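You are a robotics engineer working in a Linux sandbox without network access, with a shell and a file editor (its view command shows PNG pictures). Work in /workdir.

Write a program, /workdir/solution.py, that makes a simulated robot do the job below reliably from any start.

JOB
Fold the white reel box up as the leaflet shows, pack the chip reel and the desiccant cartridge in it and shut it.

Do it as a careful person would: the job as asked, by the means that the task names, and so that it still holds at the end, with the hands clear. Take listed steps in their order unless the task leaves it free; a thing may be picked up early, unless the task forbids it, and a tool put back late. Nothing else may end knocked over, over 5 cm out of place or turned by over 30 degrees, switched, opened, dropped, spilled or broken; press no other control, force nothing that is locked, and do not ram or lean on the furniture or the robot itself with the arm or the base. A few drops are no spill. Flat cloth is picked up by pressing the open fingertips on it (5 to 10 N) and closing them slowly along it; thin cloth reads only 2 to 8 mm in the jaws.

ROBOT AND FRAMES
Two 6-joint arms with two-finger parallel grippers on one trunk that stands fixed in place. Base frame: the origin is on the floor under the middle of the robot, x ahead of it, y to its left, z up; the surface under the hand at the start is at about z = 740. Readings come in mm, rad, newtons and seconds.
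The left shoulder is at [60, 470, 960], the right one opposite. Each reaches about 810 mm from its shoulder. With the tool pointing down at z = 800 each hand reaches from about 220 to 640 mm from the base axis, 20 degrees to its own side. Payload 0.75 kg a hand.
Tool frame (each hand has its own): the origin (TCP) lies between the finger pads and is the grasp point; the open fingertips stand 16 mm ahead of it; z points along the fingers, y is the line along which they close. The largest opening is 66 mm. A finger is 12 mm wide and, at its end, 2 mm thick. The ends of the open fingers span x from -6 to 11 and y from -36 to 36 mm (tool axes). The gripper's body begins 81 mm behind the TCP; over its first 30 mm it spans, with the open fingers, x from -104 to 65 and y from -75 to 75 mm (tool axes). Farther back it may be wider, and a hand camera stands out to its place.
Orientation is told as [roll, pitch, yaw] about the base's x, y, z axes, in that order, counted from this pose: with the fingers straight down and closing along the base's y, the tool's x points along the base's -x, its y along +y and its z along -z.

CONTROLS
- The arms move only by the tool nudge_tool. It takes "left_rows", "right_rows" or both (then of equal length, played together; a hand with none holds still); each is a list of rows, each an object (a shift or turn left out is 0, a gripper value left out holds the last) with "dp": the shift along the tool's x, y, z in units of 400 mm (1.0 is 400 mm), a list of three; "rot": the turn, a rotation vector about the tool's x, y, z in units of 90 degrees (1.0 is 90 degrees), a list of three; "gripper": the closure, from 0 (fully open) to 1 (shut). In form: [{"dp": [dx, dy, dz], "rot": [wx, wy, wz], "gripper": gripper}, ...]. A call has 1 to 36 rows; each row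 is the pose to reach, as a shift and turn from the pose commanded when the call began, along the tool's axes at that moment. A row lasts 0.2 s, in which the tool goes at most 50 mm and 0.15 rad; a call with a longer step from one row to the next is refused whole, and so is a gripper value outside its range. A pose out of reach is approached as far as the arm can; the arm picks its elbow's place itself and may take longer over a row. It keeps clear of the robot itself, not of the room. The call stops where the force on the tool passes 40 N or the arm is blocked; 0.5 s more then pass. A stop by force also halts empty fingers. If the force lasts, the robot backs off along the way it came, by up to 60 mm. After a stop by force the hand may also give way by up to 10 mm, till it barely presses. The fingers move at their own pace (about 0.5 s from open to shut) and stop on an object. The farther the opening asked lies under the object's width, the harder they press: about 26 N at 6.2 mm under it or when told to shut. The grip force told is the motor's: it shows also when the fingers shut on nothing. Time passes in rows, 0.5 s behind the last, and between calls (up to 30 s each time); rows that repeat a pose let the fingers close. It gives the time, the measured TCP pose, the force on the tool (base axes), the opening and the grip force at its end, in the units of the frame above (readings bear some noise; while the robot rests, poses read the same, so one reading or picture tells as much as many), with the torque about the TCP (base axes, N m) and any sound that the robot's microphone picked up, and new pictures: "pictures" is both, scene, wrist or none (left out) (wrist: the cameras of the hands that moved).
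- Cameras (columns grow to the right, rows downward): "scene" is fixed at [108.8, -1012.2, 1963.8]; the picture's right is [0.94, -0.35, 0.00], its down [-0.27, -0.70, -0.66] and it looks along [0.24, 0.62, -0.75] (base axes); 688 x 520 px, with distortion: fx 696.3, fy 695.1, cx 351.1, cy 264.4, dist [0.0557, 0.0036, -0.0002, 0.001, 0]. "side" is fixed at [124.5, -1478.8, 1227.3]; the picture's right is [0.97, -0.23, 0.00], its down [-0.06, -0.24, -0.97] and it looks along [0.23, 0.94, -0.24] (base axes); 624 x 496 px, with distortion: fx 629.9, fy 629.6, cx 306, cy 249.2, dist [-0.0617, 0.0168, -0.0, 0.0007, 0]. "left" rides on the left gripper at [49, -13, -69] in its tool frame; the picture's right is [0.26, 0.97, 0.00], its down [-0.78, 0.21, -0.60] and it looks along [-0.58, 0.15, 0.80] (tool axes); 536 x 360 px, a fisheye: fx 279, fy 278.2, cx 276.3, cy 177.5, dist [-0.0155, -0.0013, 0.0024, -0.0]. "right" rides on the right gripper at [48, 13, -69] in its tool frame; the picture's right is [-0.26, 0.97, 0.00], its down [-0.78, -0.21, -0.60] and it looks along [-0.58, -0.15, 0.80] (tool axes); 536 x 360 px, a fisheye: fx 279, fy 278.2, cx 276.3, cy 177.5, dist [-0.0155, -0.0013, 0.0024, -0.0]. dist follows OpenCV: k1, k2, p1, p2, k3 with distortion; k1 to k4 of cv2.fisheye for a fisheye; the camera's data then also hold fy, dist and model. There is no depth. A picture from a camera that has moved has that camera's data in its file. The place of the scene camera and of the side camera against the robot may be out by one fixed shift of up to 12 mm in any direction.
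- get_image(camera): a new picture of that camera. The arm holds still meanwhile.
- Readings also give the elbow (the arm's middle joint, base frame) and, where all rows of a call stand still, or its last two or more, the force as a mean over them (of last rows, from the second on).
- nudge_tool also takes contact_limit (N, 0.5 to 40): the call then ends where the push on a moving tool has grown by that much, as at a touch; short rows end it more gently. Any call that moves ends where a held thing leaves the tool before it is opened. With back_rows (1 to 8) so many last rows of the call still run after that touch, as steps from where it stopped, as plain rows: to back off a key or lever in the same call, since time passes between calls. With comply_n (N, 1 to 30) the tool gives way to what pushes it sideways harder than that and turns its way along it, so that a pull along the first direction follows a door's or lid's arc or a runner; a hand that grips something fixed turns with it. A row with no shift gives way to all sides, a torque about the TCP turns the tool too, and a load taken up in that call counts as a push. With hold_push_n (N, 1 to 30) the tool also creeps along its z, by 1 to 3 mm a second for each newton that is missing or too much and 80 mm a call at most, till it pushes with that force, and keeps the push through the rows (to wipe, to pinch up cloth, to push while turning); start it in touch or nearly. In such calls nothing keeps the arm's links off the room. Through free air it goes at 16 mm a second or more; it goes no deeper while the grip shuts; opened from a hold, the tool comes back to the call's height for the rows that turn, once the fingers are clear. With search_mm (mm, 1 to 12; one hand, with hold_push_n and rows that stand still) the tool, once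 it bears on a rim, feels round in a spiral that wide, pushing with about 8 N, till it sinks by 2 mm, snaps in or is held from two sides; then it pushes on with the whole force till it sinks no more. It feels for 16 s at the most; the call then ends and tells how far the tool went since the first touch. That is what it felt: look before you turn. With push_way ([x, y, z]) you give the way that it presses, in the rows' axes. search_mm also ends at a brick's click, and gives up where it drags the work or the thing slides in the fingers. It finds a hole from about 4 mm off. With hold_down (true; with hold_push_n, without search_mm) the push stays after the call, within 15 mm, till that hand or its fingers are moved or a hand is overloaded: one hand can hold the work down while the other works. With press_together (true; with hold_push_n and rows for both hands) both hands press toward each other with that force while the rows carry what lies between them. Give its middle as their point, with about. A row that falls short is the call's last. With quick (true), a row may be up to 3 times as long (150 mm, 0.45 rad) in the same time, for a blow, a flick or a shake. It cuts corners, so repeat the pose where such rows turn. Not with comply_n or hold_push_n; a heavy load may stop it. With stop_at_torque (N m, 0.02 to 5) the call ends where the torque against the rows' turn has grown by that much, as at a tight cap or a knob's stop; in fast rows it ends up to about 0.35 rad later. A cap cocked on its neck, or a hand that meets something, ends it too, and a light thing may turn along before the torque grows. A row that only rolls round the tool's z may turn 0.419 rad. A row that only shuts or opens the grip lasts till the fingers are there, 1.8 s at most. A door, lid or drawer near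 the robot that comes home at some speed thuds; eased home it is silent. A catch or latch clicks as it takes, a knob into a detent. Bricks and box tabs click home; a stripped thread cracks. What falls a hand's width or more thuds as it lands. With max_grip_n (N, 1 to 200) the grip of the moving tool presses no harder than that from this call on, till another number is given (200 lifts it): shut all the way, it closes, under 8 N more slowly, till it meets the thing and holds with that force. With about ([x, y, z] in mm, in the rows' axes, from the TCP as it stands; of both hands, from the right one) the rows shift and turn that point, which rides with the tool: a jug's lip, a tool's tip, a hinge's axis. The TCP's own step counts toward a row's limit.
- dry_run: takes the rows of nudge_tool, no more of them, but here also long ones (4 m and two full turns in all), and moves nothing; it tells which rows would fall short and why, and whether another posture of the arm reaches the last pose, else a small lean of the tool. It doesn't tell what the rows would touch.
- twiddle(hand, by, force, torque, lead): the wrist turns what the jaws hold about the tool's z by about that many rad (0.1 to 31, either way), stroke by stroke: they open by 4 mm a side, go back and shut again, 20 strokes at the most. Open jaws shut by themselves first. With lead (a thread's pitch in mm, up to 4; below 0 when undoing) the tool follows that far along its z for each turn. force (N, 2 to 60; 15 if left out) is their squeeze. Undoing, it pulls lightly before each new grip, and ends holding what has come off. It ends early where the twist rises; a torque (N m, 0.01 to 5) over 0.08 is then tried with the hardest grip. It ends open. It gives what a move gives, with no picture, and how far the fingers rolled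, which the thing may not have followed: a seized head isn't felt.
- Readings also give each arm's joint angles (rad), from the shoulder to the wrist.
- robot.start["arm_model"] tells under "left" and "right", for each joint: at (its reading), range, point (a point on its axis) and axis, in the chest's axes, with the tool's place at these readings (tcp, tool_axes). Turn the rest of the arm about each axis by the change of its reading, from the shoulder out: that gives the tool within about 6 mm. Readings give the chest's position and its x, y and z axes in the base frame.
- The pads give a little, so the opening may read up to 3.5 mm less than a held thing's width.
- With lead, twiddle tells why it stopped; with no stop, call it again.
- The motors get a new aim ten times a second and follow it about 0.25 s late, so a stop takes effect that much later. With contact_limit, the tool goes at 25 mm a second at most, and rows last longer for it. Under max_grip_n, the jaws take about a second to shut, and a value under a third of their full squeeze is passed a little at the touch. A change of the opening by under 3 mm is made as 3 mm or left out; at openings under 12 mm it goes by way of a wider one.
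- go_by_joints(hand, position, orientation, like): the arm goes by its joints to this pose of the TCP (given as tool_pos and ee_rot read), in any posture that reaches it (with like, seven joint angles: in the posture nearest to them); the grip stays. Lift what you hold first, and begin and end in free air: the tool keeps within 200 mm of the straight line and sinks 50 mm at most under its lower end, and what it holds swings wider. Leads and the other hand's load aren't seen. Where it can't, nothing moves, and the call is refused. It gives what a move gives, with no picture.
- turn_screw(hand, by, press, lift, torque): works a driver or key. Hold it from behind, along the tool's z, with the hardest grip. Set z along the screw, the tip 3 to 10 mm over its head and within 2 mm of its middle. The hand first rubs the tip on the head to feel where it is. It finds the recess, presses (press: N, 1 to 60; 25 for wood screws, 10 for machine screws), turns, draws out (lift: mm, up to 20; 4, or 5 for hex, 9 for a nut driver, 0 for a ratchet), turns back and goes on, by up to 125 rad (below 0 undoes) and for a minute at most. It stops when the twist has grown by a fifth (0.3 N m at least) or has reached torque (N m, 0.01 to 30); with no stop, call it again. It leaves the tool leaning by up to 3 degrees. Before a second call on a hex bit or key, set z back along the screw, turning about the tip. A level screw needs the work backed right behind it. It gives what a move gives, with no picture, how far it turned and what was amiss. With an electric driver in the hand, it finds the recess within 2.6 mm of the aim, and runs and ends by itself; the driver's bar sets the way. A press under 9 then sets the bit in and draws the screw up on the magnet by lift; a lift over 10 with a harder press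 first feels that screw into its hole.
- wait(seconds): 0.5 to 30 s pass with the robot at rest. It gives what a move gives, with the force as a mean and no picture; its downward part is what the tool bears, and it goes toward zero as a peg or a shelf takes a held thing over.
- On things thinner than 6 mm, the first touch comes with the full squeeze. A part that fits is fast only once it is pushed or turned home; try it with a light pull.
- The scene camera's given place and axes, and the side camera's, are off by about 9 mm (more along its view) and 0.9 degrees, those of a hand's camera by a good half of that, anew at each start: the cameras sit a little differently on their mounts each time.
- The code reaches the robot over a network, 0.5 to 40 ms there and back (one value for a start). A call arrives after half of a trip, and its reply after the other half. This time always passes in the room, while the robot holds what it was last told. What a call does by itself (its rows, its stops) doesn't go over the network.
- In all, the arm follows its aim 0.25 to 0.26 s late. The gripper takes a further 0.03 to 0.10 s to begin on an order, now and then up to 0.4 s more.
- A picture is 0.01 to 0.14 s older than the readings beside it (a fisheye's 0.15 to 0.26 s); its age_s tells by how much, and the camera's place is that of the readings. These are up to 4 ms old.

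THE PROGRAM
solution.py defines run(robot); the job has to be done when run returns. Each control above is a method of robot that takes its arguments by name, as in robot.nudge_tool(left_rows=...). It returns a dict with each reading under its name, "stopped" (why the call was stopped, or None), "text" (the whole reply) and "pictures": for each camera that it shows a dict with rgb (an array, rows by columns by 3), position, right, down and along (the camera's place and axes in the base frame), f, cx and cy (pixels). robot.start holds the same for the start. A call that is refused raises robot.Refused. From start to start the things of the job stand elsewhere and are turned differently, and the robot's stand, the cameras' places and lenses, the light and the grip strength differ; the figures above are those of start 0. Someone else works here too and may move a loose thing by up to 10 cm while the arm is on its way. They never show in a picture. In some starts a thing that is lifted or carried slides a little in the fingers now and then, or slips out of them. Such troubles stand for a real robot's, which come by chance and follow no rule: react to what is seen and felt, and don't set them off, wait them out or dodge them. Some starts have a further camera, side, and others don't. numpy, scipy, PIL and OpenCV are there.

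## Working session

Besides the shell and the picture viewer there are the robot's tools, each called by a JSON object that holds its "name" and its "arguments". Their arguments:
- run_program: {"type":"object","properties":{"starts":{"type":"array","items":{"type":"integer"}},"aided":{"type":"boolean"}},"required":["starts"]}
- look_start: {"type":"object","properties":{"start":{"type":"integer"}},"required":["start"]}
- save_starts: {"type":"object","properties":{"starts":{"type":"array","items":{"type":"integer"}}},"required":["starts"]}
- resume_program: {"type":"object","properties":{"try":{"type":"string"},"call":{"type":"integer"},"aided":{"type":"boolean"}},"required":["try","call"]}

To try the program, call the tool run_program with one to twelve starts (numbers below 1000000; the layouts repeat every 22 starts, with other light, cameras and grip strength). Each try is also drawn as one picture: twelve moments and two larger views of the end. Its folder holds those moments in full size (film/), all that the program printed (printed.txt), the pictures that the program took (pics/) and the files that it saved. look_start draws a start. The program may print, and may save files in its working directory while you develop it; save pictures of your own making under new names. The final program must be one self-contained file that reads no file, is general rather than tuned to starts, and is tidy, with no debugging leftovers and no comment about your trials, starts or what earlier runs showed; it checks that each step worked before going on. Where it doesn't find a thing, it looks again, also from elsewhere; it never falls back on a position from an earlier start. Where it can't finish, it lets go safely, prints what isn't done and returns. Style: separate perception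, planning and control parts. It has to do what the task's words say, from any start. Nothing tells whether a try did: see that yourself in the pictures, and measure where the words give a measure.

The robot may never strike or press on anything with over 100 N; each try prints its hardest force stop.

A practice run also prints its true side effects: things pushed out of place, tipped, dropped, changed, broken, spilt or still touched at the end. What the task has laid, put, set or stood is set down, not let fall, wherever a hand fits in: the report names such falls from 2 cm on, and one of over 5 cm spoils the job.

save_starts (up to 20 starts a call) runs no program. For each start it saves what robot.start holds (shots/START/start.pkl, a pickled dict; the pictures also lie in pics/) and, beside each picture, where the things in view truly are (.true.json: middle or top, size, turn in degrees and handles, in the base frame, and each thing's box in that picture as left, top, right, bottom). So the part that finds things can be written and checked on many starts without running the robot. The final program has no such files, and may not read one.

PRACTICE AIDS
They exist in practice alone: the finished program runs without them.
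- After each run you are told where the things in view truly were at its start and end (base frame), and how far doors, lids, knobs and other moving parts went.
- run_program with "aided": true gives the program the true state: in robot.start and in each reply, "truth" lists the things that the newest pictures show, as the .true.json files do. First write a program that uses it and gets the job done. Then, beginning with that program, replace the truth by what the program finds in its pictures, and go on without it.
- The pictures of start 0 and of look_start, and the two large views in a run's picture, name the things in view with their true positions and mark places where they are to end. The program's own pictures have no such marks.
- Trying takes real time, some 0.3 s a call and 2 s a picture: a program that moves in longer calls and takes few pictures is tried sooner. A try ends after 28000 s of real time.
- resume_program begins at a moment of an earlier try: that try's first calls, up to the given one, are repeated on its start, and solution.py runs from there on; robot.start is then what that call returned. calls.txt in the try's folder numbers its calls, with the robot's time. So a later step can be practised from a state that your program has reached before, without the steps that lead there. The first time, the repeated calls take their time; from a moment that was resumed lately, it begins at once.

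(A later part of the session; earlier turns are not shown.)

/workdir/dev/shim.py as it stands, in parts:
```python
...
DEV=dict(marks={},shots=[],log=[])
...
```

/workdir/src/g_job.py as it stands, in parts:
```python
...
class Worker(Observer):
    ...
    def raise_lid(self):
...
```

View /workdir/runs/100_start0/film.png

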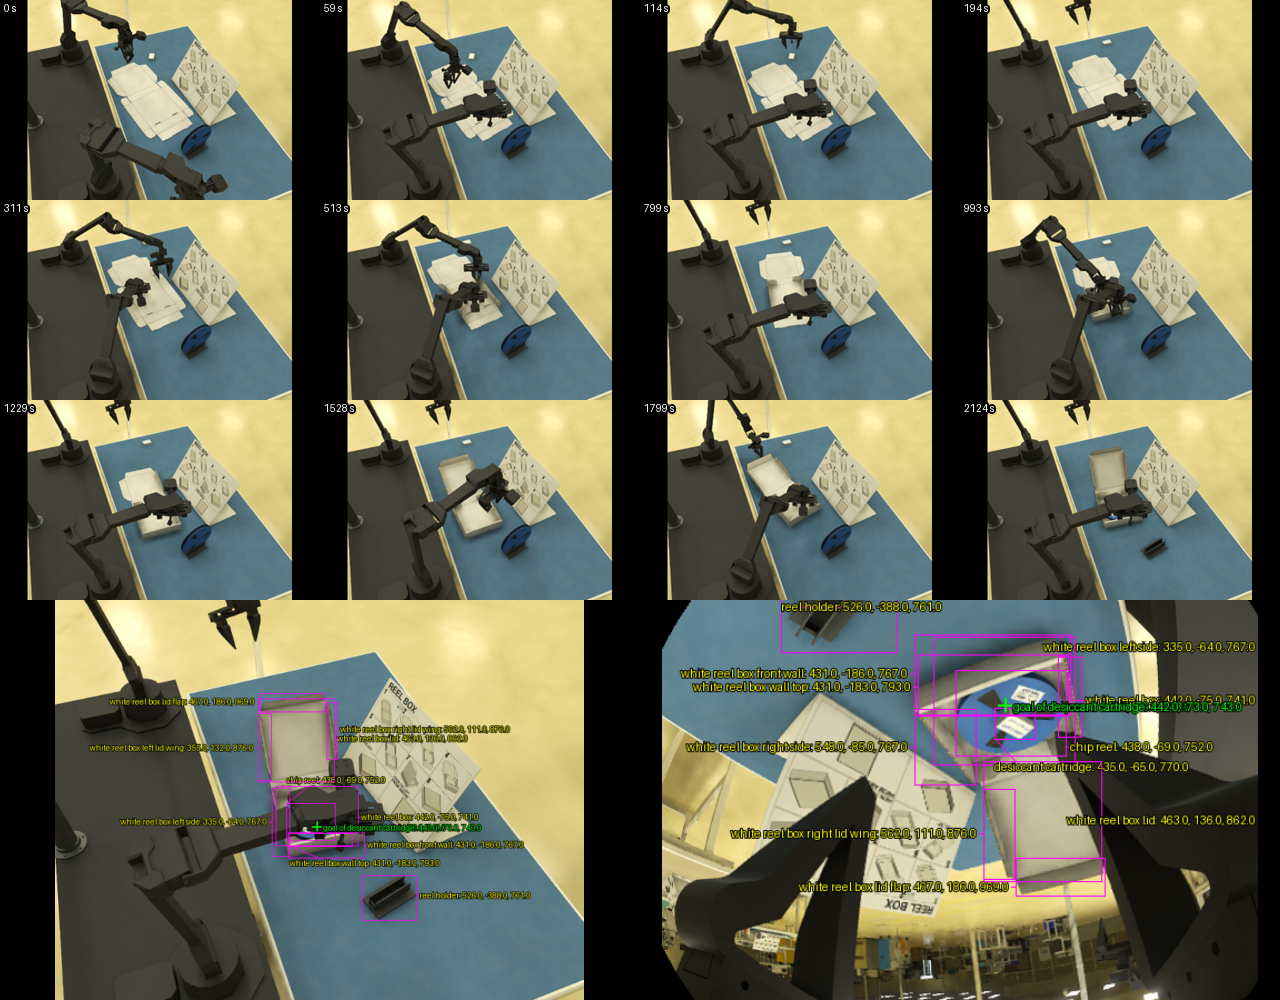

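```bash
cd /workdir && cat dev/shim.py; ls runs/100_start0; cat dev/ov.py | head -40
```

```text
import pickle, base64, traceback
np.set_printoptions(suppress=True, precision=1, linewidth=200)
class Count:
    def __init__(s,robot,n=0): s._r=robot; s.n=n; s.start=robot.start; s.Refused=robot.Refused; s.T={}; s.new=set(); s.note(robot.start)
    def note(s,r):
        s.new=set()
        for t in r.get('truth',[]): n=t['name'].replace('white reel box','').strip(); s.T[n]=t; s.new.add(n)
        return r
    def __getattr__(s,k):
        f=getattr(s._r,k)
        def call(**a):
            s.n+=1; r=f(**a); open('texts.txt','a').write('#%d %s %s\n%s\n'%(s.n,k,{x:len(v) if isinstance(v,list) else v for x,v in a.items()},r.get('text','')[:1500])); return s.note(r)
        return call
TN={'side+':'right side','side-':'left side','back ear+':'right back ear','back ear-':'left back ear','front ear+':'right front ear','front ear-':'left front ear','front':'front wall','top':'wall top','inner':'inner wall','back':'back wall','lid':'lid','wing+':'right lid wing','wing-':'left lid wing','flap':'lid flap'}
DEV=dict(marks={},shots=[],log=[])
def true_box():
    r=DEV['robot']; b=r.T['']; c=vec(*b['centre']); y=np.radians(b['yaw'])
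    if 'lid' in r.new and 'back wall' in r.T:
        d=vec(*r.T['back wall' if abs(r.T['back wall']['now'])>2 else 'lid']['pivot'])-c; y2=np.arctan2(d[1],d[0])-np.pi/2
        if abs(wrap(y2-y))<0.012: y=y+wrap(y2-y)/2
    return Box(c[0],c[1],y,{k:r.T[v]['now'] for k,v in TN.items() if v in r.T})
def say(*names):
    r=DEV['robot']; b=r.T.get('')
    if b is None: return ''
    return '[%d %d y%d%s '%(*b['centre'][:2],b['yaw'],' TILT%s z%d'%(b['tilt'],b['centre'][2]) if b['tilt'] else '')+' '.join('%s=%s%s'%(n,r.T[TN[n]]['now'] if TN[n] in r.T else '','' if TN[n] in r.new else '?') for n in names)+']'
def mark(name,job):
    r=job.rig.robot; job.rig.robot=None; reading=job.rig.reading; job.rig.reading={k:v for k,v in reading.items() if k not in('pictures','text','truth')}
    for m,_ in job.rig.mounts.values(): m.rgb=None
    DEV['marks'][name]=dict(n=r.n,T=dict(r.T),job=freeze(job),step=DEV.get('step',0)); job.rig.robot=r; job.rig.reading=reading
    pickle.dump(DEV['marks'],open('marks.pkl','wb'))
def freeze(o):
    if type(o).__name__ in globals() and hasattr(o,'__dict__') and type(o) is globals()[type(o).__name__]: return ('@obj',type(o).__name__,id(o),freeze(o.__dict__))
    if isinstance(o,dict): return {k:freeze(v) for k,v in o.items()}
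    if isinstance(o,(list,tuple)): return type(o)(freeze(v) for v in o)
    return o.copy() if isinstance(o,np.ndarray) else o
def thaw(o,memo):
    if isinstance(o,tuple) and len(o)==4 and isinstance(o[0],str) and o[0]=='@obj':
        if o[2] not in memo: memo[o[2]]=object.__new__(globals()[o[1]]); memo[o[2]].__dict__.update(thaw(o[3],memo))
        return memo[o[2]]
    if isinstance(o,dict): return {k:thaw(v,memo) for k,v in o.items()}
    if isinstance(o,(list,tuple)): return type(o)(thaw(v,memo) for v in o)
    return o
_play0=Rig._play
def _play(s,commands,options):
    _play0(s,commands,options)
    for h in commands:
        a=s.arms[h]; DEV['log'].append(dict(h=h,cmd=a.command.copy(),q=a.q.copy(),rub=a.rub.copy(),meas=s.joints(h),force=a.aim.force,z=a.aim.point[2],F=s.reading[h+'_ft_force'],M=s.reading[h+'_moment'],n=s.robot.n))
Rig._play=_play
_shot0=Rig.shot
def _shot(s,source):
    sh=_shot0(s,source); r=s.robot; cam=dict(sh.camera.__dict__); cam['rgb']=cv2.imencode('.png',cam['rgb'])[1]
    tb=true_box() if '' in r.T else None
    DEV['shots'].append(dict(n=r.n,source=source,cam=cam,q=sh.q,x=s.estimate.x.copy(),P=s.estimate.P.copy(),T={k:v for k,v in r.T.items()},new=set(r.new),true=tb and (tb.origin,tb.yaw,tb.angles))); return sh
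Rig.shot=_shot
def run(robot):
    st=pickle.loads(base64.b64decode(STATE)) if 'STATE' in globals() else None
    r=DEV['robot']=Count(robot,st['n'] if st else 0); job=None
    if st:
        r.T={**st['T'],**r.T}; job=thaw(st['job'],{}); job.rig.robot=r; job.rig.reading=robot.start; DEV['step']=st['step']
    try: trial(r,job)
    except Exception: print(' < '.join('%s:%d'%(f.name,f.lineno) for f in traceback.extract_tb(__import__('sys').exc_info()[2])[:0:-1] if f.name[0]!='_'),traceback.format_exc().splitlines()[-1][:200])
    pickle.dump((DEV['shots'],DEV['log']),open('rec.pkl','wb'))
calls.txt
film
film.png
log.txt
marks.pkl
pics
printed.txt
rec.pkl
solution.py
texts.txt
# usage: ov.py "RUN:i,j RUN:k" [scale] [cols] : shots with the estimate after each
exec(open('/workdir/dev/lib.py').read())
ims=[]
for part in sys.argv[1].split():
  run,I=part.split(':'); run=run.replace('_','_start'); I=[int(i) for i in I.split(',')]; S=load_rec(run,I)
  for i in I:
    s=S[i]; x,P,f=s['est'].fit(s['shot']); im=overlay(s['est'],s['shot'],(float(sys.argv[2]) if len(sys.argv)>2 else 1)*(.69 if s['q'] is None else 1),x)
    cv2.putText(im,'%s:%d %.2f n%d'%(run[9:],i,f.share(),f.count()),(5,16),0,.5,(0,255,255),2); ims.append(im)
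sheet(ims,int(sys.argv[3]) if len(sys.argv)>3 else 3)
```

```bash
cd /workdir && cat > dev/ts.py <<'E'
# usage: ts.py RUN_startN from to name... : true angles at each picture (only when they change)
import sys,pickle
S,_=pickle.load(open('/workdir/runs/%s/rec.pkl'%sys.argv[1],'rb')); lo,hi=int(sys.argv[2]),int(sys.argv[3]); last=None
for i,s in enumerate(S):
    if lo<=s['n']<=hi and s['true']:
        v=[round(s['true'][2].get(n,-99)) for n in sys.argv[4:]]
        if v!=last: print('#%d(%d)'%(s['n'],i),*v,end=' | ')
        last=v
print()
E
for s in 0 1 4 6 7; do python3 dev/ts.py 100_start$s 430 900 wing- wing+ back lid flap; done; for s in 4 7; do python3 dev/lg.py "100_start$s" 480 2000; done
```

```text
#432(71) 1 1 0 0 0 | #462(76) 1 0 0 0 0 | #471(77) 1 10 0 0 0 | #501(82) 1 92 0 0 0 | #510(84) 0 92 0 0 0 | #519(85) 10 92 0 0 0 | #540(88) 90 92 0 0 0 | #558(91) 90 92 0 0 8 | #576(94) 90 92 0 0 63 | #607(99) 81 92 25 6 58 | #611(100) 81 92 26 6 58 | #650(111) 81 92 27 6 58 | #688(118) 81 92 17 5 58 | #697(119) 81 92 8 6 58 | #717(122) 81 92 36 8 58 | #784(133) 78 92 36 15 58 | #802(135) 78 92 35 16 58 | #814(137) 77 92 91 40 58 | #825(138) 77 92 38 18 59 | 
#434(72) 1 88 0 0 0 | #438(73) 0 88 0 0 0 | #447(74) 9 88 0 0 0 | #468(77) 91 88 0 0 0 | #486(80) 91 88 0 0 9 | #504(83) 91 88 0 0 60 | #555(91) 80 88 25 6 56 | #559(92) 80 88 26 6 56 | #598(103) 80 88 21 4 56 | #607(104) 80 88 12 6 56 | #627(107) 80 88 36 9 56 | #674(116) 80 88 35 8 56 | #709(121) 78 88 36 15 56 | #727(123) 78 88 35 16 56 | #745(125) 78 88 36 17 56 | #757(127) 77 88 91 40 56 | #768(128) 78 88 54 22 57 | #776(130) 78 88 4 22 57 | 
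#438(72) 88 91 0 0 0 | #456(75) 88 91 0 0 8 | #474(78) 88 91 0 0 62 | #505(83) 79 91 25 6 57 | #509(84) 79 91 26 6 57 | #548(95) 79 91 22 4 57 | #557(96) 79 91 10 5 57 | #577(99) 79 91 36 8 57 | 
#438(71) 10 91 0 0 0 | #459(74) 82 91 0 0 0 | #480(77) 94 91 0 0 0 | #498(80) 94 91 0 0 8 | #516(83) 94 91 0 0 61 | #547(88) 85 91 25 6 58 | #551(89) 85 91 26 6 58 | #590(100) 85 91 20 5 58 | #599(101) 85 91 8 5 58 | #619(104) 85 91 36 8 58 | #638(107) 85 90 36 8 58 | #658(111) 85 90 35 8 58 | #683(115) 85 90 90 73 58 | #697(116) 88 90 49 48 62 | #714(118) 89 89 53 51 62 | #731(120) 88 89 53 51 62 | #748(122) 88 88 53 51 62 | 
#433(72) 0 89 0 0 0 | #442(73) 10 88 0 0 0 | #463(76) 82 88 0 0 0 | #484(79) 94 88 0 0 0 | #502(82) 94 88 0 0 8 | #511(84) 94 88 0 0 9 | #520(85) 94 88 0 0 62 | #551(90) 84 88 25 6 58 | #555(91) 84 88 26 6 58 | #594(102) 84 88 17 4 58 | #603(103) 84 88 9 6 58 | 
===== 100_start4
#483 raise_lid {0.35 l a-40f1s0} => back=16/26? lid=18/6 OFF lid 18/6 OFF wing- 88/79 r83:X l84:X => bE+=89/89? => bE-=86/86?
#540 tilt back r95:X {0.08 r a-20f-1s0 E(0,-8,0)} => 4/10? lid=13/5
#558 raise_lid l97:0.55 {0.35 l a-40f1s0} => back=35~3/35? lid=20~3/8 l99:X
END #578 cpu87 si
===== 100_start7
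#485 tilt flap {0.38 r a0f-1s15} => 8/8
#503 fold flap 124 0 {0.63 l a0f1s0l14} => 63/62 => bE+=87/86? => bE-=85/84?
#529 raise_lid {0.35 l a-40f1s0} => back=11/26? lid=26/6 OFF lid 26/6 OFF wing- 93/84 OFF flap 51/58 r90:X l91:X => bE+=87/87? => bE-=83/84?
#586 tilt back r102:X {0.12 r a-60f-1s0 E(0,-6,-0)} => -1/9? lid=24/5 => l104:X
#604 raise_lid l106:X l107:X {0.35 l a-40f1s0} <STOP l9 force> !!48N => back=-1/9 lid=21~3/5 OFF back -1/9
END #628 cpu83 si
```

```bash
cd /workdir && cat > dev/t1.py <<'E'
SLOW=('raise_path',); SHOW=('back','lid','wing-','flap')
def trial(robot,job):
    DEV['job']=job; job.raise_lid()
E
dev/mk "free whole slow t1" 100_start0 585
```

```text
call 585
```

{"name": "resume_program", "arguments": {"try": "100_start0", "call": 585, "aided": true}}

```text
start 0: the program ran to its end; ended at 1497 s after 83 calls; force stops 0; side effects: none; picture: runs/101_start0/film.png
truly, at the start (base frame, mm): white reel box middle [437.0, -51.0, 741.0], turned 13.0 degrees; chip reel middle [527.0, -387.0, 835.0], turned 13.0 degrees; white reel box inside top [436.0, -50.0, 743.0], turned 13.0 degrees; desiccant cartridge middle [558.0, 379.0, 748.0], turned 62.0 degrees; white reel box back wall middle [406.0, 82.0, 741.0], turned to -0.0 degrees (shut 90.0, open 0.0); white reel box left back ear middle [277.0, 52.0, 741.0], turned to 0.0 degrees (shut 90.0, open 0.0); white reel box lid middle [376.0, 211.0, 741.0], turned to 0.0 degrees (shut 90.0, open 0.0); white reel box left lid wing middle [256.0, 187.0, 741.0], turned to 0.0 degrees (shut 90.0, open 0.0); white reel box right back ear middle [535.0, 112.0, 741.0], turned to 0.0 degrees (shut 90.0, open 0.0); white reel box right lid wing middle [494.0, 242.0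, 741.0], turned to 0.0 degrees (shut 90.0, open 0.0); white reel box left side middle [308.0, -81.0, 741.0], turned to 0.0 degrees (shut 90.0, open 0.0); white reel box lid flap middle [347.0, 335.0, 741.0], turned to 0.0 degrees (shut 90.0, open 0.0); white reel box right side middle [566.0, -22.0, 741.0], turned to 0.0 degrees (shut 90.0, open 0.0); white reel box front wall middle [468.0, -185.0, 741.0], turned to -0.0 degrees (shut 90.0, open 0.0); white reel box left front ear middle [339.0, -215.0, 741.0], turned to 0.0 degrees (shut 90.0, open 0.0)
truly, at the end (base frame, mm): white reel box middle [408.0, -135.0, 741.0], turned -2.0 degrees; chip reel middle [527.0, -387.0, 835.0], turned 13.0 degrees; white reel box inside top [408.0, -133.0, 743.0], turned -2.0 degrees; desiccant cartridge middle [579.0, 541.0, 748.0], turned 0.0 degrees; white reel box lid flap middle [420.0, 164.0, 942.0], turned to 59.4 degrees (shut 90.0, open 0.0); white reel box wall top middle [404.0, -243.0, 793.0], turned to 87.8 degrees (shut 90.0, open 0.0); white reel box front wall middle [403.0, -247.0, 767.0], turned to 89.4 degrees (shut 90.0, open 0.0); white reel box inner wall middle [404.0, -239.0, 768.0], turned to 91.3 degrees (shut 90.0, open 0.0); white reel box left front ear middle [327.0, -240.0, 767.0], turned to 89.6 degrees (shut 90.0, open 0.0); reel holder middle [526.0, -388.0, 761.0], turned -77.0 degrees; white reel box lid middle [417.0, 94.0, 846.0], turned to 8.5 degrees (shut 90.0, open 0.0); white reel box left lid wing middle [315.0, 86.0, 863.0], turned to 90.2 degrees (shut 90.0, open 0.0); white reel box right lid wing middle [518.0, 78.0, 863.0], turned to 91.7 degrees (shut 90.0, open 0.0); white reel box left side middle [302.0, -131.0, 767.0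], turned to 91.0 degrees (shut 90.0, open 0.0); white reel box right side middle [515.0, -139.0, 767.0], turned to 89.1 degrees (shut 90.0, open 0.0)
truly, parts that move: white reel box back wall turns from 90 (shut) to 0 (open) degrees: -0 at the start, -3.5 to 89.5 on the way, 36.1 at the end; white reel box left back ear turns from 90 (shut) to 0 (open) degrees: 0 at the start, -49 to 146.7 on the way, 87.2 at the end; white reel box lid turns from 90 (shut) to 0 (open) degrees: 0 at the start, -3.8 to 23.6 on the way, 8.5 at the end; white reel box left lid wing turns from 90 (shut) to 0 (open) degrees: 0 at the start, 0 to 151.3 on the way, 90.2 at the end; white reel box right back ear turns from 90 (shut) to 0 (open) degrees: 0 at the start, -27.9 to 140.9 on the way, 84.6 at the end; white reel box right lid wing turns from 90 (shut) to 0 (open) degrees: 0 at the start, 0 to 153.5 on the way, 91.7 at the end; white reel box left side turns from 90 (shut) to 0 (open) degrees: 0 at the start, 0 to 151.9 on the way, 91 at the end; white reel box lid flap turns from 90 (shut) to 0 (open) degrees: 0 at the start, -0.1 to 125.7 on the way, 59.4 at the end
<lambda>:2641 < raise_lid:2355 < <lambda>:2641 < trial:2726 <run_path>.Done
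```

```bash
cd /workdir && dev/pk 40
```

```text
0 0 -0 90 63 at [392 28] lag [-0 -2 0] w30 F [-5 2 4] [-3 -2 18] c2
1 0 -0 90 61 at [390 28] lag [-2 -0 0] w2 F [-4 2 6] [-0 -2 16] c2
2 0 4 90 57 at [384 69] lag [-2 -0 -1] w2 F [0 -2 -7] [-4 -1 18] c2
3 0 11 90 51 at [361 134] lag [-2 -1 2] w2 F [3 -4 -9] [-2 -2 18] c2
4 26 13 90 46 at [324 190] lag [-1 -2 2] w2 F [-6 4 -4] [-2 -2 18] c2
5 42 11 90 41 at [275 236] lag [-1 -3 1] w2 F [-6 6 -7] [-2 -2 18] c2
0 32 7 90 48 at [325 190] lag [-1 -3 2] w2 F [9 -8 -2] [-2 -1 17] c2
1 32 2 90 52 at [361 137] lag [-1 -1 -1] w2 F [2 -3 2] [-2 -2 19] c2
2 32 -2 90 59 at [385 67] lag [-1 -1 1] w2 F [1 -0 4] [-2 -2 17] c2
3 32 -2 90 59 at [385 67] lag [-1 -1 1] w34 F [1 1 -1] [-1 -3 17] c2
4 10 -2 90 59 at [402 108] lag [-0 -0 2] w34 F [0 -0 -6] [-2 -2 17] c2
0 10 -2 90 59 at [424 51] lag [0 -2 2] w0 F [0 0 3] [-2 -2 17] c2
0 10 -2 90 59 at [399 4] lag [1 -1 2] w0 F [-4 2 4] [-2 -1 16] c2
1 10 -2 90 59 at [364 2] lag [-0 -2 1] w0 F [-4 3 5] [-1 -1 18] c2
2 10 -2 90 59 at [359 18] lag [-0 -0 -2] w0 F [5 -1 -8] [-1 -2 18] c2
3 10 1 90 59 at [346 63] lag [0 -1 -1] w0 F [5 -1 -6] [-1 -2 17] c2
4 10 6 90 59 at [311 130] lag [-1 -0 -1] w0 F [-0 2 -6] [-2 -2 18] c2
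5 10 11 90 59 at [249 193] lag [-1 -1 1] w0 F [1 0 -7] [-1 -2 16] c2
6 10 11 90 59 at [169 230] lag [-1 -1 0] w0 F [-6 5 1] [-1 -1 18] c2
7 90 11 90 59 at [80 233] lag [1 -1 1] w0 F [-6 8 1] [-2 -1 17] c2
8 90 23 90 59 at [39 221] lag [-0 -2 2] w0 F [-7 9 2] [-2 -2 16] c2
0 90 16 90 59 at [104 233] lag [-3 -2 3] w0 F [8 -9 -3] [-1 -1 16] c2
1 90 12 90 59 at [221 208] lag [0 -1 3] w0 F [8 -5 -4] [-1 -2 17] c2
2 90 8 90 59 at [316 121] lag [-0 0 1] w0 F [1 -0 3] [-1 -2 16] c2
3 36 8 90 59 at [385 166] lag [0 1 1] w0 F [3 -1 -6] [-2 -2 17] c2
end 36 8 90 59 at [505 319] lag [-1 -1 1] w66 F [3 -0 -4] [2 1 -3] c2
```

```bash
cd /workdir && cat src/e_plan.py; sed -n '/^class Estimate/,$p' src/b_vision.py
```

```text
# ======================================================================================================
# Planning: paths of a hand and the room around it
# ======================================================================================================

@dataclass(frozen=True)
class Aim:
    """Where a point of the hand (tip, in tool axes) is to be, how the hand stands, and how hard it pushes."""
    point: np.ndarray
    R: np.ndarray
    tip: np.ndarray = field(default_factory=fingertip)
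    gap: float = OPEN
    force: np.ndarray = field(default_factory=lambda: np.zeros(3))
    pace: float = 30.
    hold: int = 0

    @property
    def tcp(self):
        return self.point - self.R @ self.tip

    def but(self, **changes):
        return replace(self, **{'hold': 0, **changes})

    def shifted(self, shift, **changes):
        return self.but(point=self.point + shift, **changes)

    def by(self, tip):
        """The same pose, told by another point of the hand."""
        return self.but(point=self.tcp + self.R @ tip, tip=tip)

    def free(self):
        return self.but(force=np.zeros(3), pace=30.)


def rows_between(start, aims, turn_pace=.11):
    """One aim for each row on the way through the given aims."""
    rows = []
    for end in aims:
        spin = rotvec(start.R.T @ end.R)
        count = int(np.ceil(max(1, np.linalg.norm(end.point - start.point) / end.pace, np.linalg.norm(spin) / turn_pace,
                                np.linalg.norm(end.force - start.force) / 4) - 1e-6))
        for share in np.arange(1, count + 1) / count:
            mix = {key: getattr(start, key) * (1 - share) + getattr(end, key) * share for key in ('point', 'tip', 'force')}
            rows.append(Aim(R=start.R @ rot(spin * share), gap=end.gap, **mix))
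        rows += rows[-1:] * end.hold
        start = end
    return rows


def attitude(heading, lean, roll=0.):
    """Fingers leaning from straight down toward a heading; at no roll the jaws close level, the camera underneath."""
    return turn(EZ, heading) @ turn(EY, -lean) @ HAND_DOWN @ turn(EZ, roll)


@dataclass
class Block:
    centre: np.ndarray
    R: np.ndarray
    half: np.ndarray

    def distance(self, points):
        beyond = abs((points - self.centre) @ self.R) - self.half
        return np.linalg.norm(np.maximum(beyond, 0), axis=-1) + np.minimum(beyond.max(-1), 0)

    def points(self):
        return self.centre + (np.array(list(product((-1, -.5, 0, .5, 1), (-1, -.5, 0, .5, 1), (0,)))) * self.half) @ self.R.T


def panel_blocks(box):
    blocks = []
    for name in NAMES:
        low, high = np.min(PANELS[name][3], 0), np.max(PANELS[name][3], 0)
        blocks.append(Block(box.at(*(low + high) / 2, CARD / 2, name), box.frames[name][0], vec(*(high - low) / 2, CARD / 2)))
    return blocks


def raised_blocks(box, but=()):
    """The panels that stand up from the table, leaving out some and all that they carry."""
    return [block for name, block in zip(NAMES, panel_blocks(box))
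            if block.centre[2] > TABLE + 6 and not set(_lineage(name)) & set(but)]


def tipped_blocks(box, pinned, degrees):
    """The panels that rise when the box is tipped about the crease of a pinned one, all along their way."""
    axis, centre = box.hinges[pinned]
    rising = [block for block, stays in zip(panel_blocks(box), CARRIES[:, HINGES.index(pinned)]) if not stays]
    return [Block(centre + R @ (block.centre - centre), R @ block.R, block.half)
            for R in (turn(axis, -angle) for angle in np.linspace(8, degrees, 4)) for block in rising]


def lid_blocks(box, *shapes):
    """The lid and its flaps with the back wall and the lid at some pairs of angles."""
    return [block for back, lid in shapes for name, block in zip(NAMES, panel_blocks(box.folded({'back': back, 'lid': lid})))
            if 'lid' in _lineage(name)]


PLATFORM = Block(vec(-135, 0, 808), np.eye(3), vec(300, 900, 27))
KEEP_OUT = Block(PLATFORM.centre, PLATFORM.R, PLATFORM.half + 16)
MAST = Block(vec(-60, 0, 1200), np.eye(3), vec(60, 60, 400))

# Balls that cover a hand, in tool axes: x, y, z, radius. Those of the fingers count y from the pad.
FINGER_BALLS = np.array([(3.5, 2, 11, 5), (3, 5, 1, 8), (2, 9, -12, 12), (0, 13, -30, 17), (-3, 17, -52, 24), (-3, 18, -74, 26)], float)
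BODY_BALLS = np.array([(0, -56, -96, 26), (0, 56, -96, 26), (0, -22, -102, 28), (0, 22, -102, 28), (49, 0, -76, 25),
                       (-80, 0, -112, 37), (-48, 0, -126, 28), (0, 0, -135, 40), (0, 0, -170, 36), (0, 0, -200, 36)], float)
FINGERS = 2 * len(FINGER_BALLS)
LOAD_BALLS = {None: np.zeros((0, 4)), 'cartridge': np.array([(TIP_X + x, 0, 10, 24) for x in (-14, 14)]),
              'reel': np.array([(TIP_X + x, 0, TIP_Z + REEL_RADIUS - BITE + z, 30) for x, z in (polar(64, a) for a in range(0, 360, 40))])}


def arm_balls(kinematics, q, gap, load=None):
    """Centres and radii of balls that cover an arm, fingers first, for each set of joints."""
    posture = Posture(kinematics.hand, q + kinematics.offsets)
    balls = np.vstack([FINGER_BALLS, FINGER_BALLS * vec(1, -1, 1, 1), BODY_BALLS, LOAD_BALLS[load]])
    spread = np.outer(np.sign(balls[:, 1]) * (np.arange(len(balls)) < FINGERS), EY)
    hand = (balls[:, :3] + spread * np.asarray(gap)[..., None, None] / 2) @ np.swapaxes(posture.R, -1, -2)
    links = np.concatenate([np.linspace(posture.wrist, posture.elbow, 8, axis=-2)[..., 1:, :],
                            np.linspace(posture.elbow, posture.shoulder, 6, axis=-2)[..., 1:-1, :]], -2)
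    centres = np.concatenate([hand + posture.p[..., None, :], links], -2) @ kinematics.tilt.T + kinematics.shift
    return centres, np.r_[balls[:, 3], np.full(links.shape[-2], 38.)]


def stacked(aims):
    return np.array([aim.tcp for aim in aims]), np.array([aim.R for aim in aims]), np.array([aim.gap for aim in aims])


class Room:
    """What one arm has to keep clear of: blocks, the work, and balls that cover the other arm."""

    def __init__(self, kinematics, blocks, work):
        self.hand, self.kinematics, self.other_arm, self.load = kinematics.hand, kinematics, None, None
        self.blocks, self.work = [KEEP_OUT, MAST, *blocks], work

    def beside(self, other_arm, load=None):
        room = copy.copy(self)
        room.other_arm, room.load = other_arm, load
        return room

    def swept(self, p, R, gap):
        """Balls that cover the arm at all of these poses."""
        centres, radii = arm_balls(self.kinematics, self.kinematics.joints(p, R)[0], gap)
        return centres.reshape(-1, 3), np.tile(radii, len(p))

    def clearance(self, q, gap, touching=False):
        """The least distance to anything; touching fingers may meet the table and come close to the work."""
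        centres, radii = arm_balls(self.kinematics, q, gap, self.load)
        fingers = touching * (np.arange(len(radii)) < FINGERS)
        near = np.min([centres[..., 2] - TABLE - CARD + 99 * fingers] + [block.distance(centres) + 10 * fingers for block in self.work]
                      + [block.distance(centres) for block in self.blocks], 0)
        if self.other_arm:
            others, other_radii = self.other_arm
            squares = (centres ** 2).sum(-1)[..., None] + (others ** 2).sum(-1) - 2 * centres @ others.T
            near = np.minimum(near, (np.sqrt(abs(squares)) - other_radii).min(-1))
        return (near - radii).min(-1)

    def ease_of(self, p, R, gap):
        """How comfortably the arm follows paths (along the last axis): over 0 where it can, 1 with room to spare."""
        q, margin = self.kinematics.joints(p, R)
        ease = np.minimum((margin - .04) / .25, (q[..., 4] - .4) / .35).min(-1)
        ease = np.where(abs(np.diff(q, axis=-2)).max((-1, -2), initial=0) > 1.5, -1, ease)
        fair = ease > -.3
        clearance = self.clearance(q[fair], np.broadcast_to(gap, margin.shape)[fair], touching=True)
        ease[fair] = np.minimum(ease[fair], (clearance.min(-1) - 4) / 28)
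        return np.minimum(ease, 1)

    def ease(self, aims):
        return self.ease_of(*(part[None] for part in stacked(aims)))[0]

    def _passes(self, postures, gap, spare):
        """Whether the way keeps its distance; near its ends it need keep no more than they do."""
        steps = np.linalg.norm(np.diff(Posture(self.hand, postures).p, axis=0), axis=1)
        gone, clearance = np.r_[0, np.cumsum(steps)], self.clearance(postures, gap)
        by_ends = np.minimum(clearance[0] + .25 * gone, clearance[-1] + .25 * (gone[-1] - gone)) - 3
        return (clearance >= np.minimum(spare, by_ends)).all()

    def _steps(self, corners):
        postures = [corners[0]]
        for a, b in zip(corners, corners[1:]):
            fine = Posture(self.hand, np.linspace(a, b, 7))
            length = max(np.linalg.norm(np.diff(fine.p, axis=0), axis=1).max() / 38,
                         np.linalg.norm(rotvec(np.swapaxes(fine.R[1:], 1, 2) @ fine.R[:-1]), axis=1).max() / .125)
            postures += list(np.linspace(a, b, int(np.ceil(6 * length)) + 1)[1:])
        return np.array(postures)

    def _raised(self, q, height):
        """A posture with the hand higher, drawn in as far as the arm needs."""
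        p, R = self.kinematics.pose(q)
        inward = unit((SHOULDER[self.hand] - p) * vec(1, 1, 0))
        for share in (0, .3, .6, 1):
            raised, margin = self.kinematics.joints(p + height * (EZ + share * inward), R)
            if margin > 0 and abs(raised - q).max() < 1.5:
                return raised
        return q

    def _corners(self, start, goal):
        yield [start, goal]
        for height in (40, 80, 130, 190, 260):
            yield [start, self._raised((start + goal) / 2, height), goal]
            yield [start, self._raised(start, height), self._raised(goal, height), goal]
        rng = np.random.default_rng(0)
        for _ in range(150):
            a, b = self._raised(start, rng.uniform(30, 220)), self._raised(goal, rng.uniform(30, 220))
            middle = (a + b) / 2 + rng.normal(size=6) * vec(.35, .35, .3, .3, .3, .7)
            if joint_margin(middle) > 0:
                yield [start, a, middle, b, goal]

    def way(self, start, goal, gap, spare=25.):
        """Joint angles, row by row, on a clear way between two postures."""
        for room in (spare, spare / 2):
            for corners in self._corners(start, goal):
                postures = self._steps(corners)
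                if self._passes(postures, gap, room):
                    return list(postures[1:])
        raise Unreachable(f'no clear way for the {self.hand} hand')


class Estimate:
    """A Kalman filter whose measurements are the edges of the box in pictures."""
    ARM = {'left': slice(0, 11), 'right': slice(11, 22)}
    SCENE, PLACE, ANGLES, JITTER = slice(22, 28), slice(28, 31), slice(31, 45), slice(45, 51)
    JITTER_SPREAD = vec(.6, .6, .8, .003, .003, .003)

    def __init__(self):
        self.x = np.r_[Kinematics.USUAL, Kinematics.USUAL, np.zeros(29)]
        self.P = np.diag(np.r_[Kinematics.SPREAD, Kinematics.SPREAD, 8, 8, 8, .012, .012, .012, 12, 12, .03,
                               np.full(len(HINGES), .1), self.JITTER_SPREAD] ** 2)

    def kinematics(self, hand, x=None):
        return Kinematics(hand, (self.x if x is None else x)[self.ARM[hand]])

    def box(self, x=None):
        x = self.x if x is None else x
        return Box(*x[self.PLACE], dict(zip(HINGES, x[self.ANGLES])))

    def _reset(self, index, value, spread):
        self.P[index, :] = self.P[:, index] = 0
        self.x[index], self.P[index, index] = value, spread ** 2

    def expect_place(self, x, y, yaw, spread, yaw_spread):
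        for i, value, s in zip(range(51)[self.PLACE], (x, y, yaw), (spread, spread, yaw_spread)):
            self._reset(i, value, s)

    def loosen_place(self, spread, yaw_spread):
        self.P[self.PLACE, self.PLACE] += np.diag(vec(spread, spread, yaw_spread) ** 2)

    def expect_angle(self, name, value, spread):
        self._reset(self.ANGLES.start + HINGES.index(name), value, spread)

    def expect(self, angles):
        for name, (value, spread) in angles.items():
            self.expect_angle(name, value, spread)

    def loosen_angle(self, name, spread):
        i = self.ANGLES.start + HINGES.index(name)
        self.P[i, i] += spread ** 2

    def angle_spread(self, name):
        i = self.ANGLES.start + HINGES.index(name)
        return np.sqrt(self.P[i, i])

    def camera(self, shot, x=None):
        """The camera of a shot in the base frame, and the twists by which the state moves it."""
        x = self.x if x is None else x
        twists = np.zeros((51, 6))
        if shot.q is None:
            part, camera, pivot = self.SCENE, shot.camera, shot.camera.p
        else:
            arm = self.kinematics(shot.source, x)
            pivot, R = arm.pose(shot.q)
            part, camera = self.JITTER, shot.camera.moved(R, pivot)
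            twists[self.ARM[shot.source]] = arm.twists(shot.q)
        twists[part] = [slide(a) for a in np.eye(3)] + [twist(a, pivot) for a in np.eye(3)]
        return camera.nudged(x[part], pivot), twists

    def _sensitivity(self, box, twists, points, panel, gradient):
        """Change of some pixel coordinates of points on the box with each entry of the state."""
        twists = -twists
        twists[self.PLACE] = slide(EX), slide(EY), twist(EZ, box.origin)
        twists[self.ANGLES] = [np.radians(twist(*box.hinges[name])) for name in HINGES]
        J = np.c_[np.cross(points, gradient), gradient] @ twists.T
        J[:, self.ANGLES] *= CARRIES[panel]
        return J

    def _search(self, shot, panels):
        """The likely state that puts the outline of some panels best on the border between card and mat."""
        box, (camera, twists) = self.box(), self.camera(shot)
        edges = Edges(box, camera, panels)
        chosen = np.flatnonzero((edges.kind < SCORE) & ~edges.backed)[::2]
        if len(chosen) < 10:
            return self.x, 0.
        points, uv, normals = edges.points[chosen], edges.uv[chosen], edges.normals[chosen]
        gradient = camera.gradient(points)
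        J = np.stack([self._sensitivity(box, twists, points, edges.panel[chosen], gradient[:, i]) for i in (0, 1)], 1)
        root = np.linalg.cholesky(self.P + 1e-12 * np.eye(51))
        _, gains, modes = np.linalg.svd(J.reshape(-1, 51) @ root, full_matrices=False)
        doubt = gains[0] / np.sqrt(len(chosen))
        if doubt < 2.5:
            return self.x, doubt
        modes = root @ modes[:8].T
        motion, rng = J @ modes, np.random.default_rng(0)
        mean, spread = np.zeros(8), 1.3 * np.eye(8)
        for width in np.geomspace(max(doubt / 3, 2), 1.5, 5):
            trials = mean + rng.standard_normal((1500, 8)) @ spread
            moved = uv + np.einsum('nik,tk->tni', motion, trials)
            card, step = blur(shot.tones.card, width), normals * 1.5 * width
            merit = (sample(card, moved - step) - sample(card, moved + step)).sum(1) - (trials ** 2).sum(1)
            best = trials[np.argsort(-merit)[:40]]
            mean, spread = best[:10].mean(0), 1.2 * np.linalg.cholesky(np.cov(best.T) + 1e-5 * np.eye(8)).T
        return self.x + modes @ mean, doubt

    def _scan(self, shot, x, name):
        """The angle of a hinge, if the picture tells it beyond doubt."""
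        box, camera, spread = self.box(x), self.camera(shot, x)[0], self.angle_spread(name)
        changes = np.arange(-3 * spread - 3, 3 * spread + 3, 1.5)
        merit = -(changes / spread) ** 2 / 3
        for i, change in enumerate(changes):
            edges = Edges(box.folded({name: box.angles[name] + change}), camera, CARRIES[:, HINGES.index(name)])
            _, strength, covered = edges.measure(shot.tones, 1.5)
            merit[i] += (np.clip(strength / .25, 0, 1) - .35) @ (~covered * np.where(edges.panel == NAMES.index(name), 1, .6))
        best = changes[np.argmax(merit)]
        rivals = merit[abs(changes - best) > 9]
        return box.angles[name] + best if merit.max() > max(rivals.max(initial=0), 0) + 2 else None

    def _refine(self, shot, x, panels, reaches):
        prior = np.linalg.inv(self.P)
        for reach in reaches:
            box, (camera, twists) = self.box(x), self.camera(shot, x)
            edges = Edges(box, camera, panels)
            offsets, strength, covered = edges.measure(shot.tones, reach)
            J = self._sensitivity(box, twists, edges.points, edges.panel, edges.gradient)
            found, softness = strength > .13, edges.scale * vec(.4, 1.5, .7, .5)[edges.kind]
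            trust = found / (1.5 + 4 * softness ** 2)
            tolerance = max(reach / 5, .7) + softness
            step = np.zeros(51)
            for _ in range(6):
                weight = trust / (1 + ((offsets - J @ step) / tolerance) ** 2) ** 2
                information = J.T @ (J * weight[:, None]) + prior
                step = np.linalg.solve(information, J.T @ (weight * offsets) - prior @ (x - self.x))
            x = x + step
        matched = found & (abs(offsets - J @ step) < 1.2 + softness)
        counted = ~covered & (edges.kind != SCORE)
        return x, np.linalg.inv(information), Fit(matched[counted])

    def fit(self, shot):
        """The state and covariance that a shot gives, and how well they fit it. Panels whose angles are
        in doubt count only after a scan has found them."""
        self.x[self.JITTER] = self.P[self.JITTER, :] = self.P[:, self.JITTER] = 0
        self.P[self.JITTER, self.JITTER] = np.diag(self.JITTER_SPREAD ** 2)
        loose = np.array([self.angle_spread(name) > 3.2 for name in HINGES])
        x, doubt = self._search(shot, ~CARRIES[:, loose].any(1))
        x = self._refine(shot, x, ~CARRIES[:, loose].any(1), (12, 8, 6, 4) if doubt > 2.5 and shot.q is not None else (6, 4))[0]
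        for i in np.flatnonzero(loose):
            angle = self._scan(shot, x, HINGES[i]) if (CARRIES[i + 1] & loose).sum() == 1 else None
            if angle is not None:
                x[self.ANGLES.start + i], loose[i] = angle, False
        return self._refine(shot, x, ~CARRIES[:, loose].any(1), (3, 3))

    def update(self, shot, share=.55, count=18):
        """Take a shot in if the model fits it."""
        x, P, fit = self.fit(shot)
        if fit.share() < share or fit.count() < count:
            return None
        self.x, self.P = x, (P + P.T) / 2
        return fit

    def decide(self, shot, cases):
        """Expect the one among some shapes of the box that fits a shot best."""
        def merit(case):
            trial = copy.deepcopy(self)
            trial.expect(case)
            return (trial.fit(shot)[2].matched - .6).sum()

        self.expect(max(cases, key=merit))
```

```bash
cd /workdir && sed -n '/^def locate_box/,/^def /p' src/c_find.py; python3 dev/lg.py "100_start18" 0 2000;  python3 dev/lg.py "100_start21" 0 2000; python3 dev/lg.py "100_start5" 0 620
```

```text
def locate_box(estimate, shots, views, nearby):
    """Try the likeliest sites of the box on some shots and keep the one that fits best; tells whether any did."""
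    sites = estimate.box().site + grid((-150, 150, 15), (-150, 150, 15), (-.9, .9, .1)) if nearby else \
        grid((250, 650, 25), (-475, 475, 25), (-np.pi, 3, np.pi / 18))
    best, most = None, 150
    for site in likely_sites(views, box_shape(estimate.box()), sites, 4):
        trial = copy.deepcopy(estimate)
        trial.expect_place(*site, 20, .08)
        fits = [trial.update(shot) for shot in sorted(shots, key=lambda shot: -len(Edges(trial.box(), trial.camera(shot)[0]).points))]
        matched = sum(fit.count() for fit in fits if fit)
        if matched > most:
            best, most = trial, matched
    if best:
        estimate.x, estimate.P = best.x, best.P
    return best is not None

===== 100_start18
#58 take cartridge fit(-0,-0,0 q0.80)
#63 lay left cartridge => E(-9,-9,1) r18:X
#67 drag to 428 -60 9 => E(-11,3,1)
#88 drag to 428 -60 9 => E(-9,2,1)
#105 drag to 428 -60 9 => E(-8,2,0)
#122 drag to 428 -60 9
#67 roll side+ !!the hands cannot reach the box => -0/0? E(-9,2,1) => E(-7,2,0)
#143 drag to 428 -60 9 => E(-6,1,0)
#160 drag to 428 -60 9 => E(-6,1,0)
#177 drag to 428 -60 9 => E(-5,1,0)
#194 drag to 428 -60 9
#143 roll side+ !!the hands cannot reach the box => -0/0? E(-6,1,0) => E(-4,1,-0)
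#215 drag to 428 -60 9 => E(-3,0,-0)
#232 drag to 428 -60 9 => 
#249 drag to 428 -60 9 => 
#266 drag to 428 15 9
#215 roll side+ {0.02 r a-85f1s0} => 0/0? => 
#304 drag to 428 15 9 => 
#321 drag to 428 15 9 => 
#338 drag to 428 15 9
#304 roll side+ {0.06 r a-85f1s0} => 1/0? => 
#376 drag to 428 15 9 => 
#393 drag to 428 15 9 => E(3,-1,-0)
#410 drag to 428 15 9
#376 roll side+ {0.13 r a-85f1s0 E(4,-0,0)} => 0/0? E(3,0,-0) => E(4,-1,-0)
#448 drag to 428 15 9 => E(5,-1,0)
#465 drag to 428 15 9
#448 roll side+ {0.16 r a-85f1s0 E(5,-0,0)} => 0/0? E(5,-1,-0) => E(4,-1,-0)
#504 drag to 428 -60 9
#504 roll side+ {0.27 l a-85f-1s24 E(4,-2,0)} => 6/6? E(4,-0,-0)
END #542 cpu45 si
===== 100_start21
#57 drag to 428 40 9 => 
#74 drag to 428 40 9 => 
#91 drag to 428 40 9 => 
#108 drag to 428 40 9
#57 roll side+ {-0.04 r a-40f-1s0} => 8/8? E(1,-3,-0)
#145 fold side+ 149 18 {0.81 l a85f-1s-24l8} => 94/93?
#168 tilt side- {0.76 l a70f1s0} => 6/8? => {0.52 l a60f1s-40}
#186 carry to 410 40 -12 => {0.82 r a-60f1s20}
#195 carry to 410 -10 -12
#186 fold side- 149 18 {0.46 l a85f1s-12l14} => 86/84?
#225 ear bE+ 147 {0.67 l h315l20f-1} => 88/87?
#248 ear bE- 147 {1.00 l h0l0f-1} => 86/84
#274 ear fE+ 147 {0.81 r h315l10f1} => 76/77
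#298 ear fE+ 151 {1.00 r h0l10f1} => 89/88
#319 ear fE- 147 {0.77 r h135l10f1} => 87/87
#342 tilt front {0.42 l a60f-1s30} => 12/9 -1/0 -1/0
#360 curl {0.44 r f1s-12} => 45/47 36/30 -2/1
#378 fold side+ 97 {0.65 r a-85f1s12l14}
#391 fold side- 97 {0.49 l a85f-1s0l14}
#404 tuck {0.24 r f-1s0 E(4,0,0)} <STOP r3 force> !!40N => 50/51 46/47 8/5
#425 fold side- 97 {0.45 l a-40f-1s0l14}
#438 tuck {0.23 r f-1s0} <STOP r4 force> !!42N => 50/51 48/50 25/5
#460 fold side- 97 {0.51 l a85f1s0l14}
#473 tuck {0.23 r f-1s0 E(3,0,0)} <STOP r3 force> !!40N => 54/51 32/51 5/6
#498 fold side- 97 {0.82 l a-40f-1s0l14}
#511 tuck {0.23 r f-1s0} <STOP r3 force> !!44N => 50/51 47/51 24/6
#533 fold side- 97 {0.38 l a0f1s0l14} <out of reach> !!a pose was out of reach => 48/50 44/51 19/6 <out of reach>
#552 fold side- 97 {0.50 l a85f1s0l14}
#565 tuck {0.30 r f-1s0 E(3,1,0)} <STOP r3 force> !!40N => 53/51 33/52 5/6
END #590 cpu54 si
===== 100_start5
#56 take cartridge fit(-0,-1,-1 q0.71)
#61 lay left cartridge => r18:X l19:X
#65 drag to 442 -37 -3
#65 roll side+ {0.72 r a85f-1s0} => 7/7? => 
#128 drag to 410 -10 -12
#128 fold side+ 149 18 {0.70 r a-85f1s24l8} => 87/88?
#169 tilt side- {0.69 r a-70f-1s15} => 12/10?
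#187 fold side- 149 18 {0.44 l a85f1s-12l14} => 91/90?
#209 ear bE+ 147 {0.91 l h315l20f-1} => 86/86?
#232 ear bE- 147 {0.92 l h0l0f-1} => 84/83
#255 ear fE+ 147 {0.82 r h0l0f1} => 86/87
#278 ear fE- 147 {0.81 r h135l20f1} => 92/88
#301 tilt front {0.39 l a60f-1s30} => 12/9 -1/0 -1/0 => {1.00 l a0f1s0}
#319 carry to 428 -10 -12
#319 curl {0.35 r f1s-12} => 50/47 43~3/30 2~3/1 l60:X
#350 fold side+ 97 {0.64 r a-85f1s12l14}
#363 tuck {0.38 r f1s0 E(1,-3,-0)} => 90/89 85/69 94/108
#384 seat_tabs {1.00 r f1l0} => 89/89 85/69 94/108
#394 seat_tabs {1.00 r f1l0} => 89/89 85/69 94/108
#404 seat_tabs {1.00 r f1l0} => 89/89 85/70 94/107 => OFF front 89/52 {1.00 r a0f1s0}
#414 carry to 405 -130 -4 => r74:X
#414 tilt wing+ r76:X {0.60 r a-20f-1s0} => 10/9
#451 fold wing+ 149 12 {0.44 l a280f-1s-24l8} => 92/92
#472 tilt wing- {0.62 r a-20f-1s0} => 11/11
#490 fold wing- 149 12 {0.30 l a280f1s0l14} => 87/88 => r88:X
#511 tilt flap r90:X r91:X {0.33 r a0f-1s15} <STOP r4 force> !!73N => -0/-0 OFF front 93/44
#540 tilt flap {0.32 r a0f-1s15} <STOP r4 force> !!65N => 0/-0 => r96:X
#559 tilt flap {0.33 r a0f-1s15} <STOP r4 force> !!59N => -0/-0
#588 tilt flap {0.32 r a0f-1s15} <STOP r4 force> !!63N => 0/-0
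#607 tilt flap {0.32 r a0f-1s15} <STOP r4 force> !!71N => 0/-0 => r107:X
END #674 cpu48 si
```

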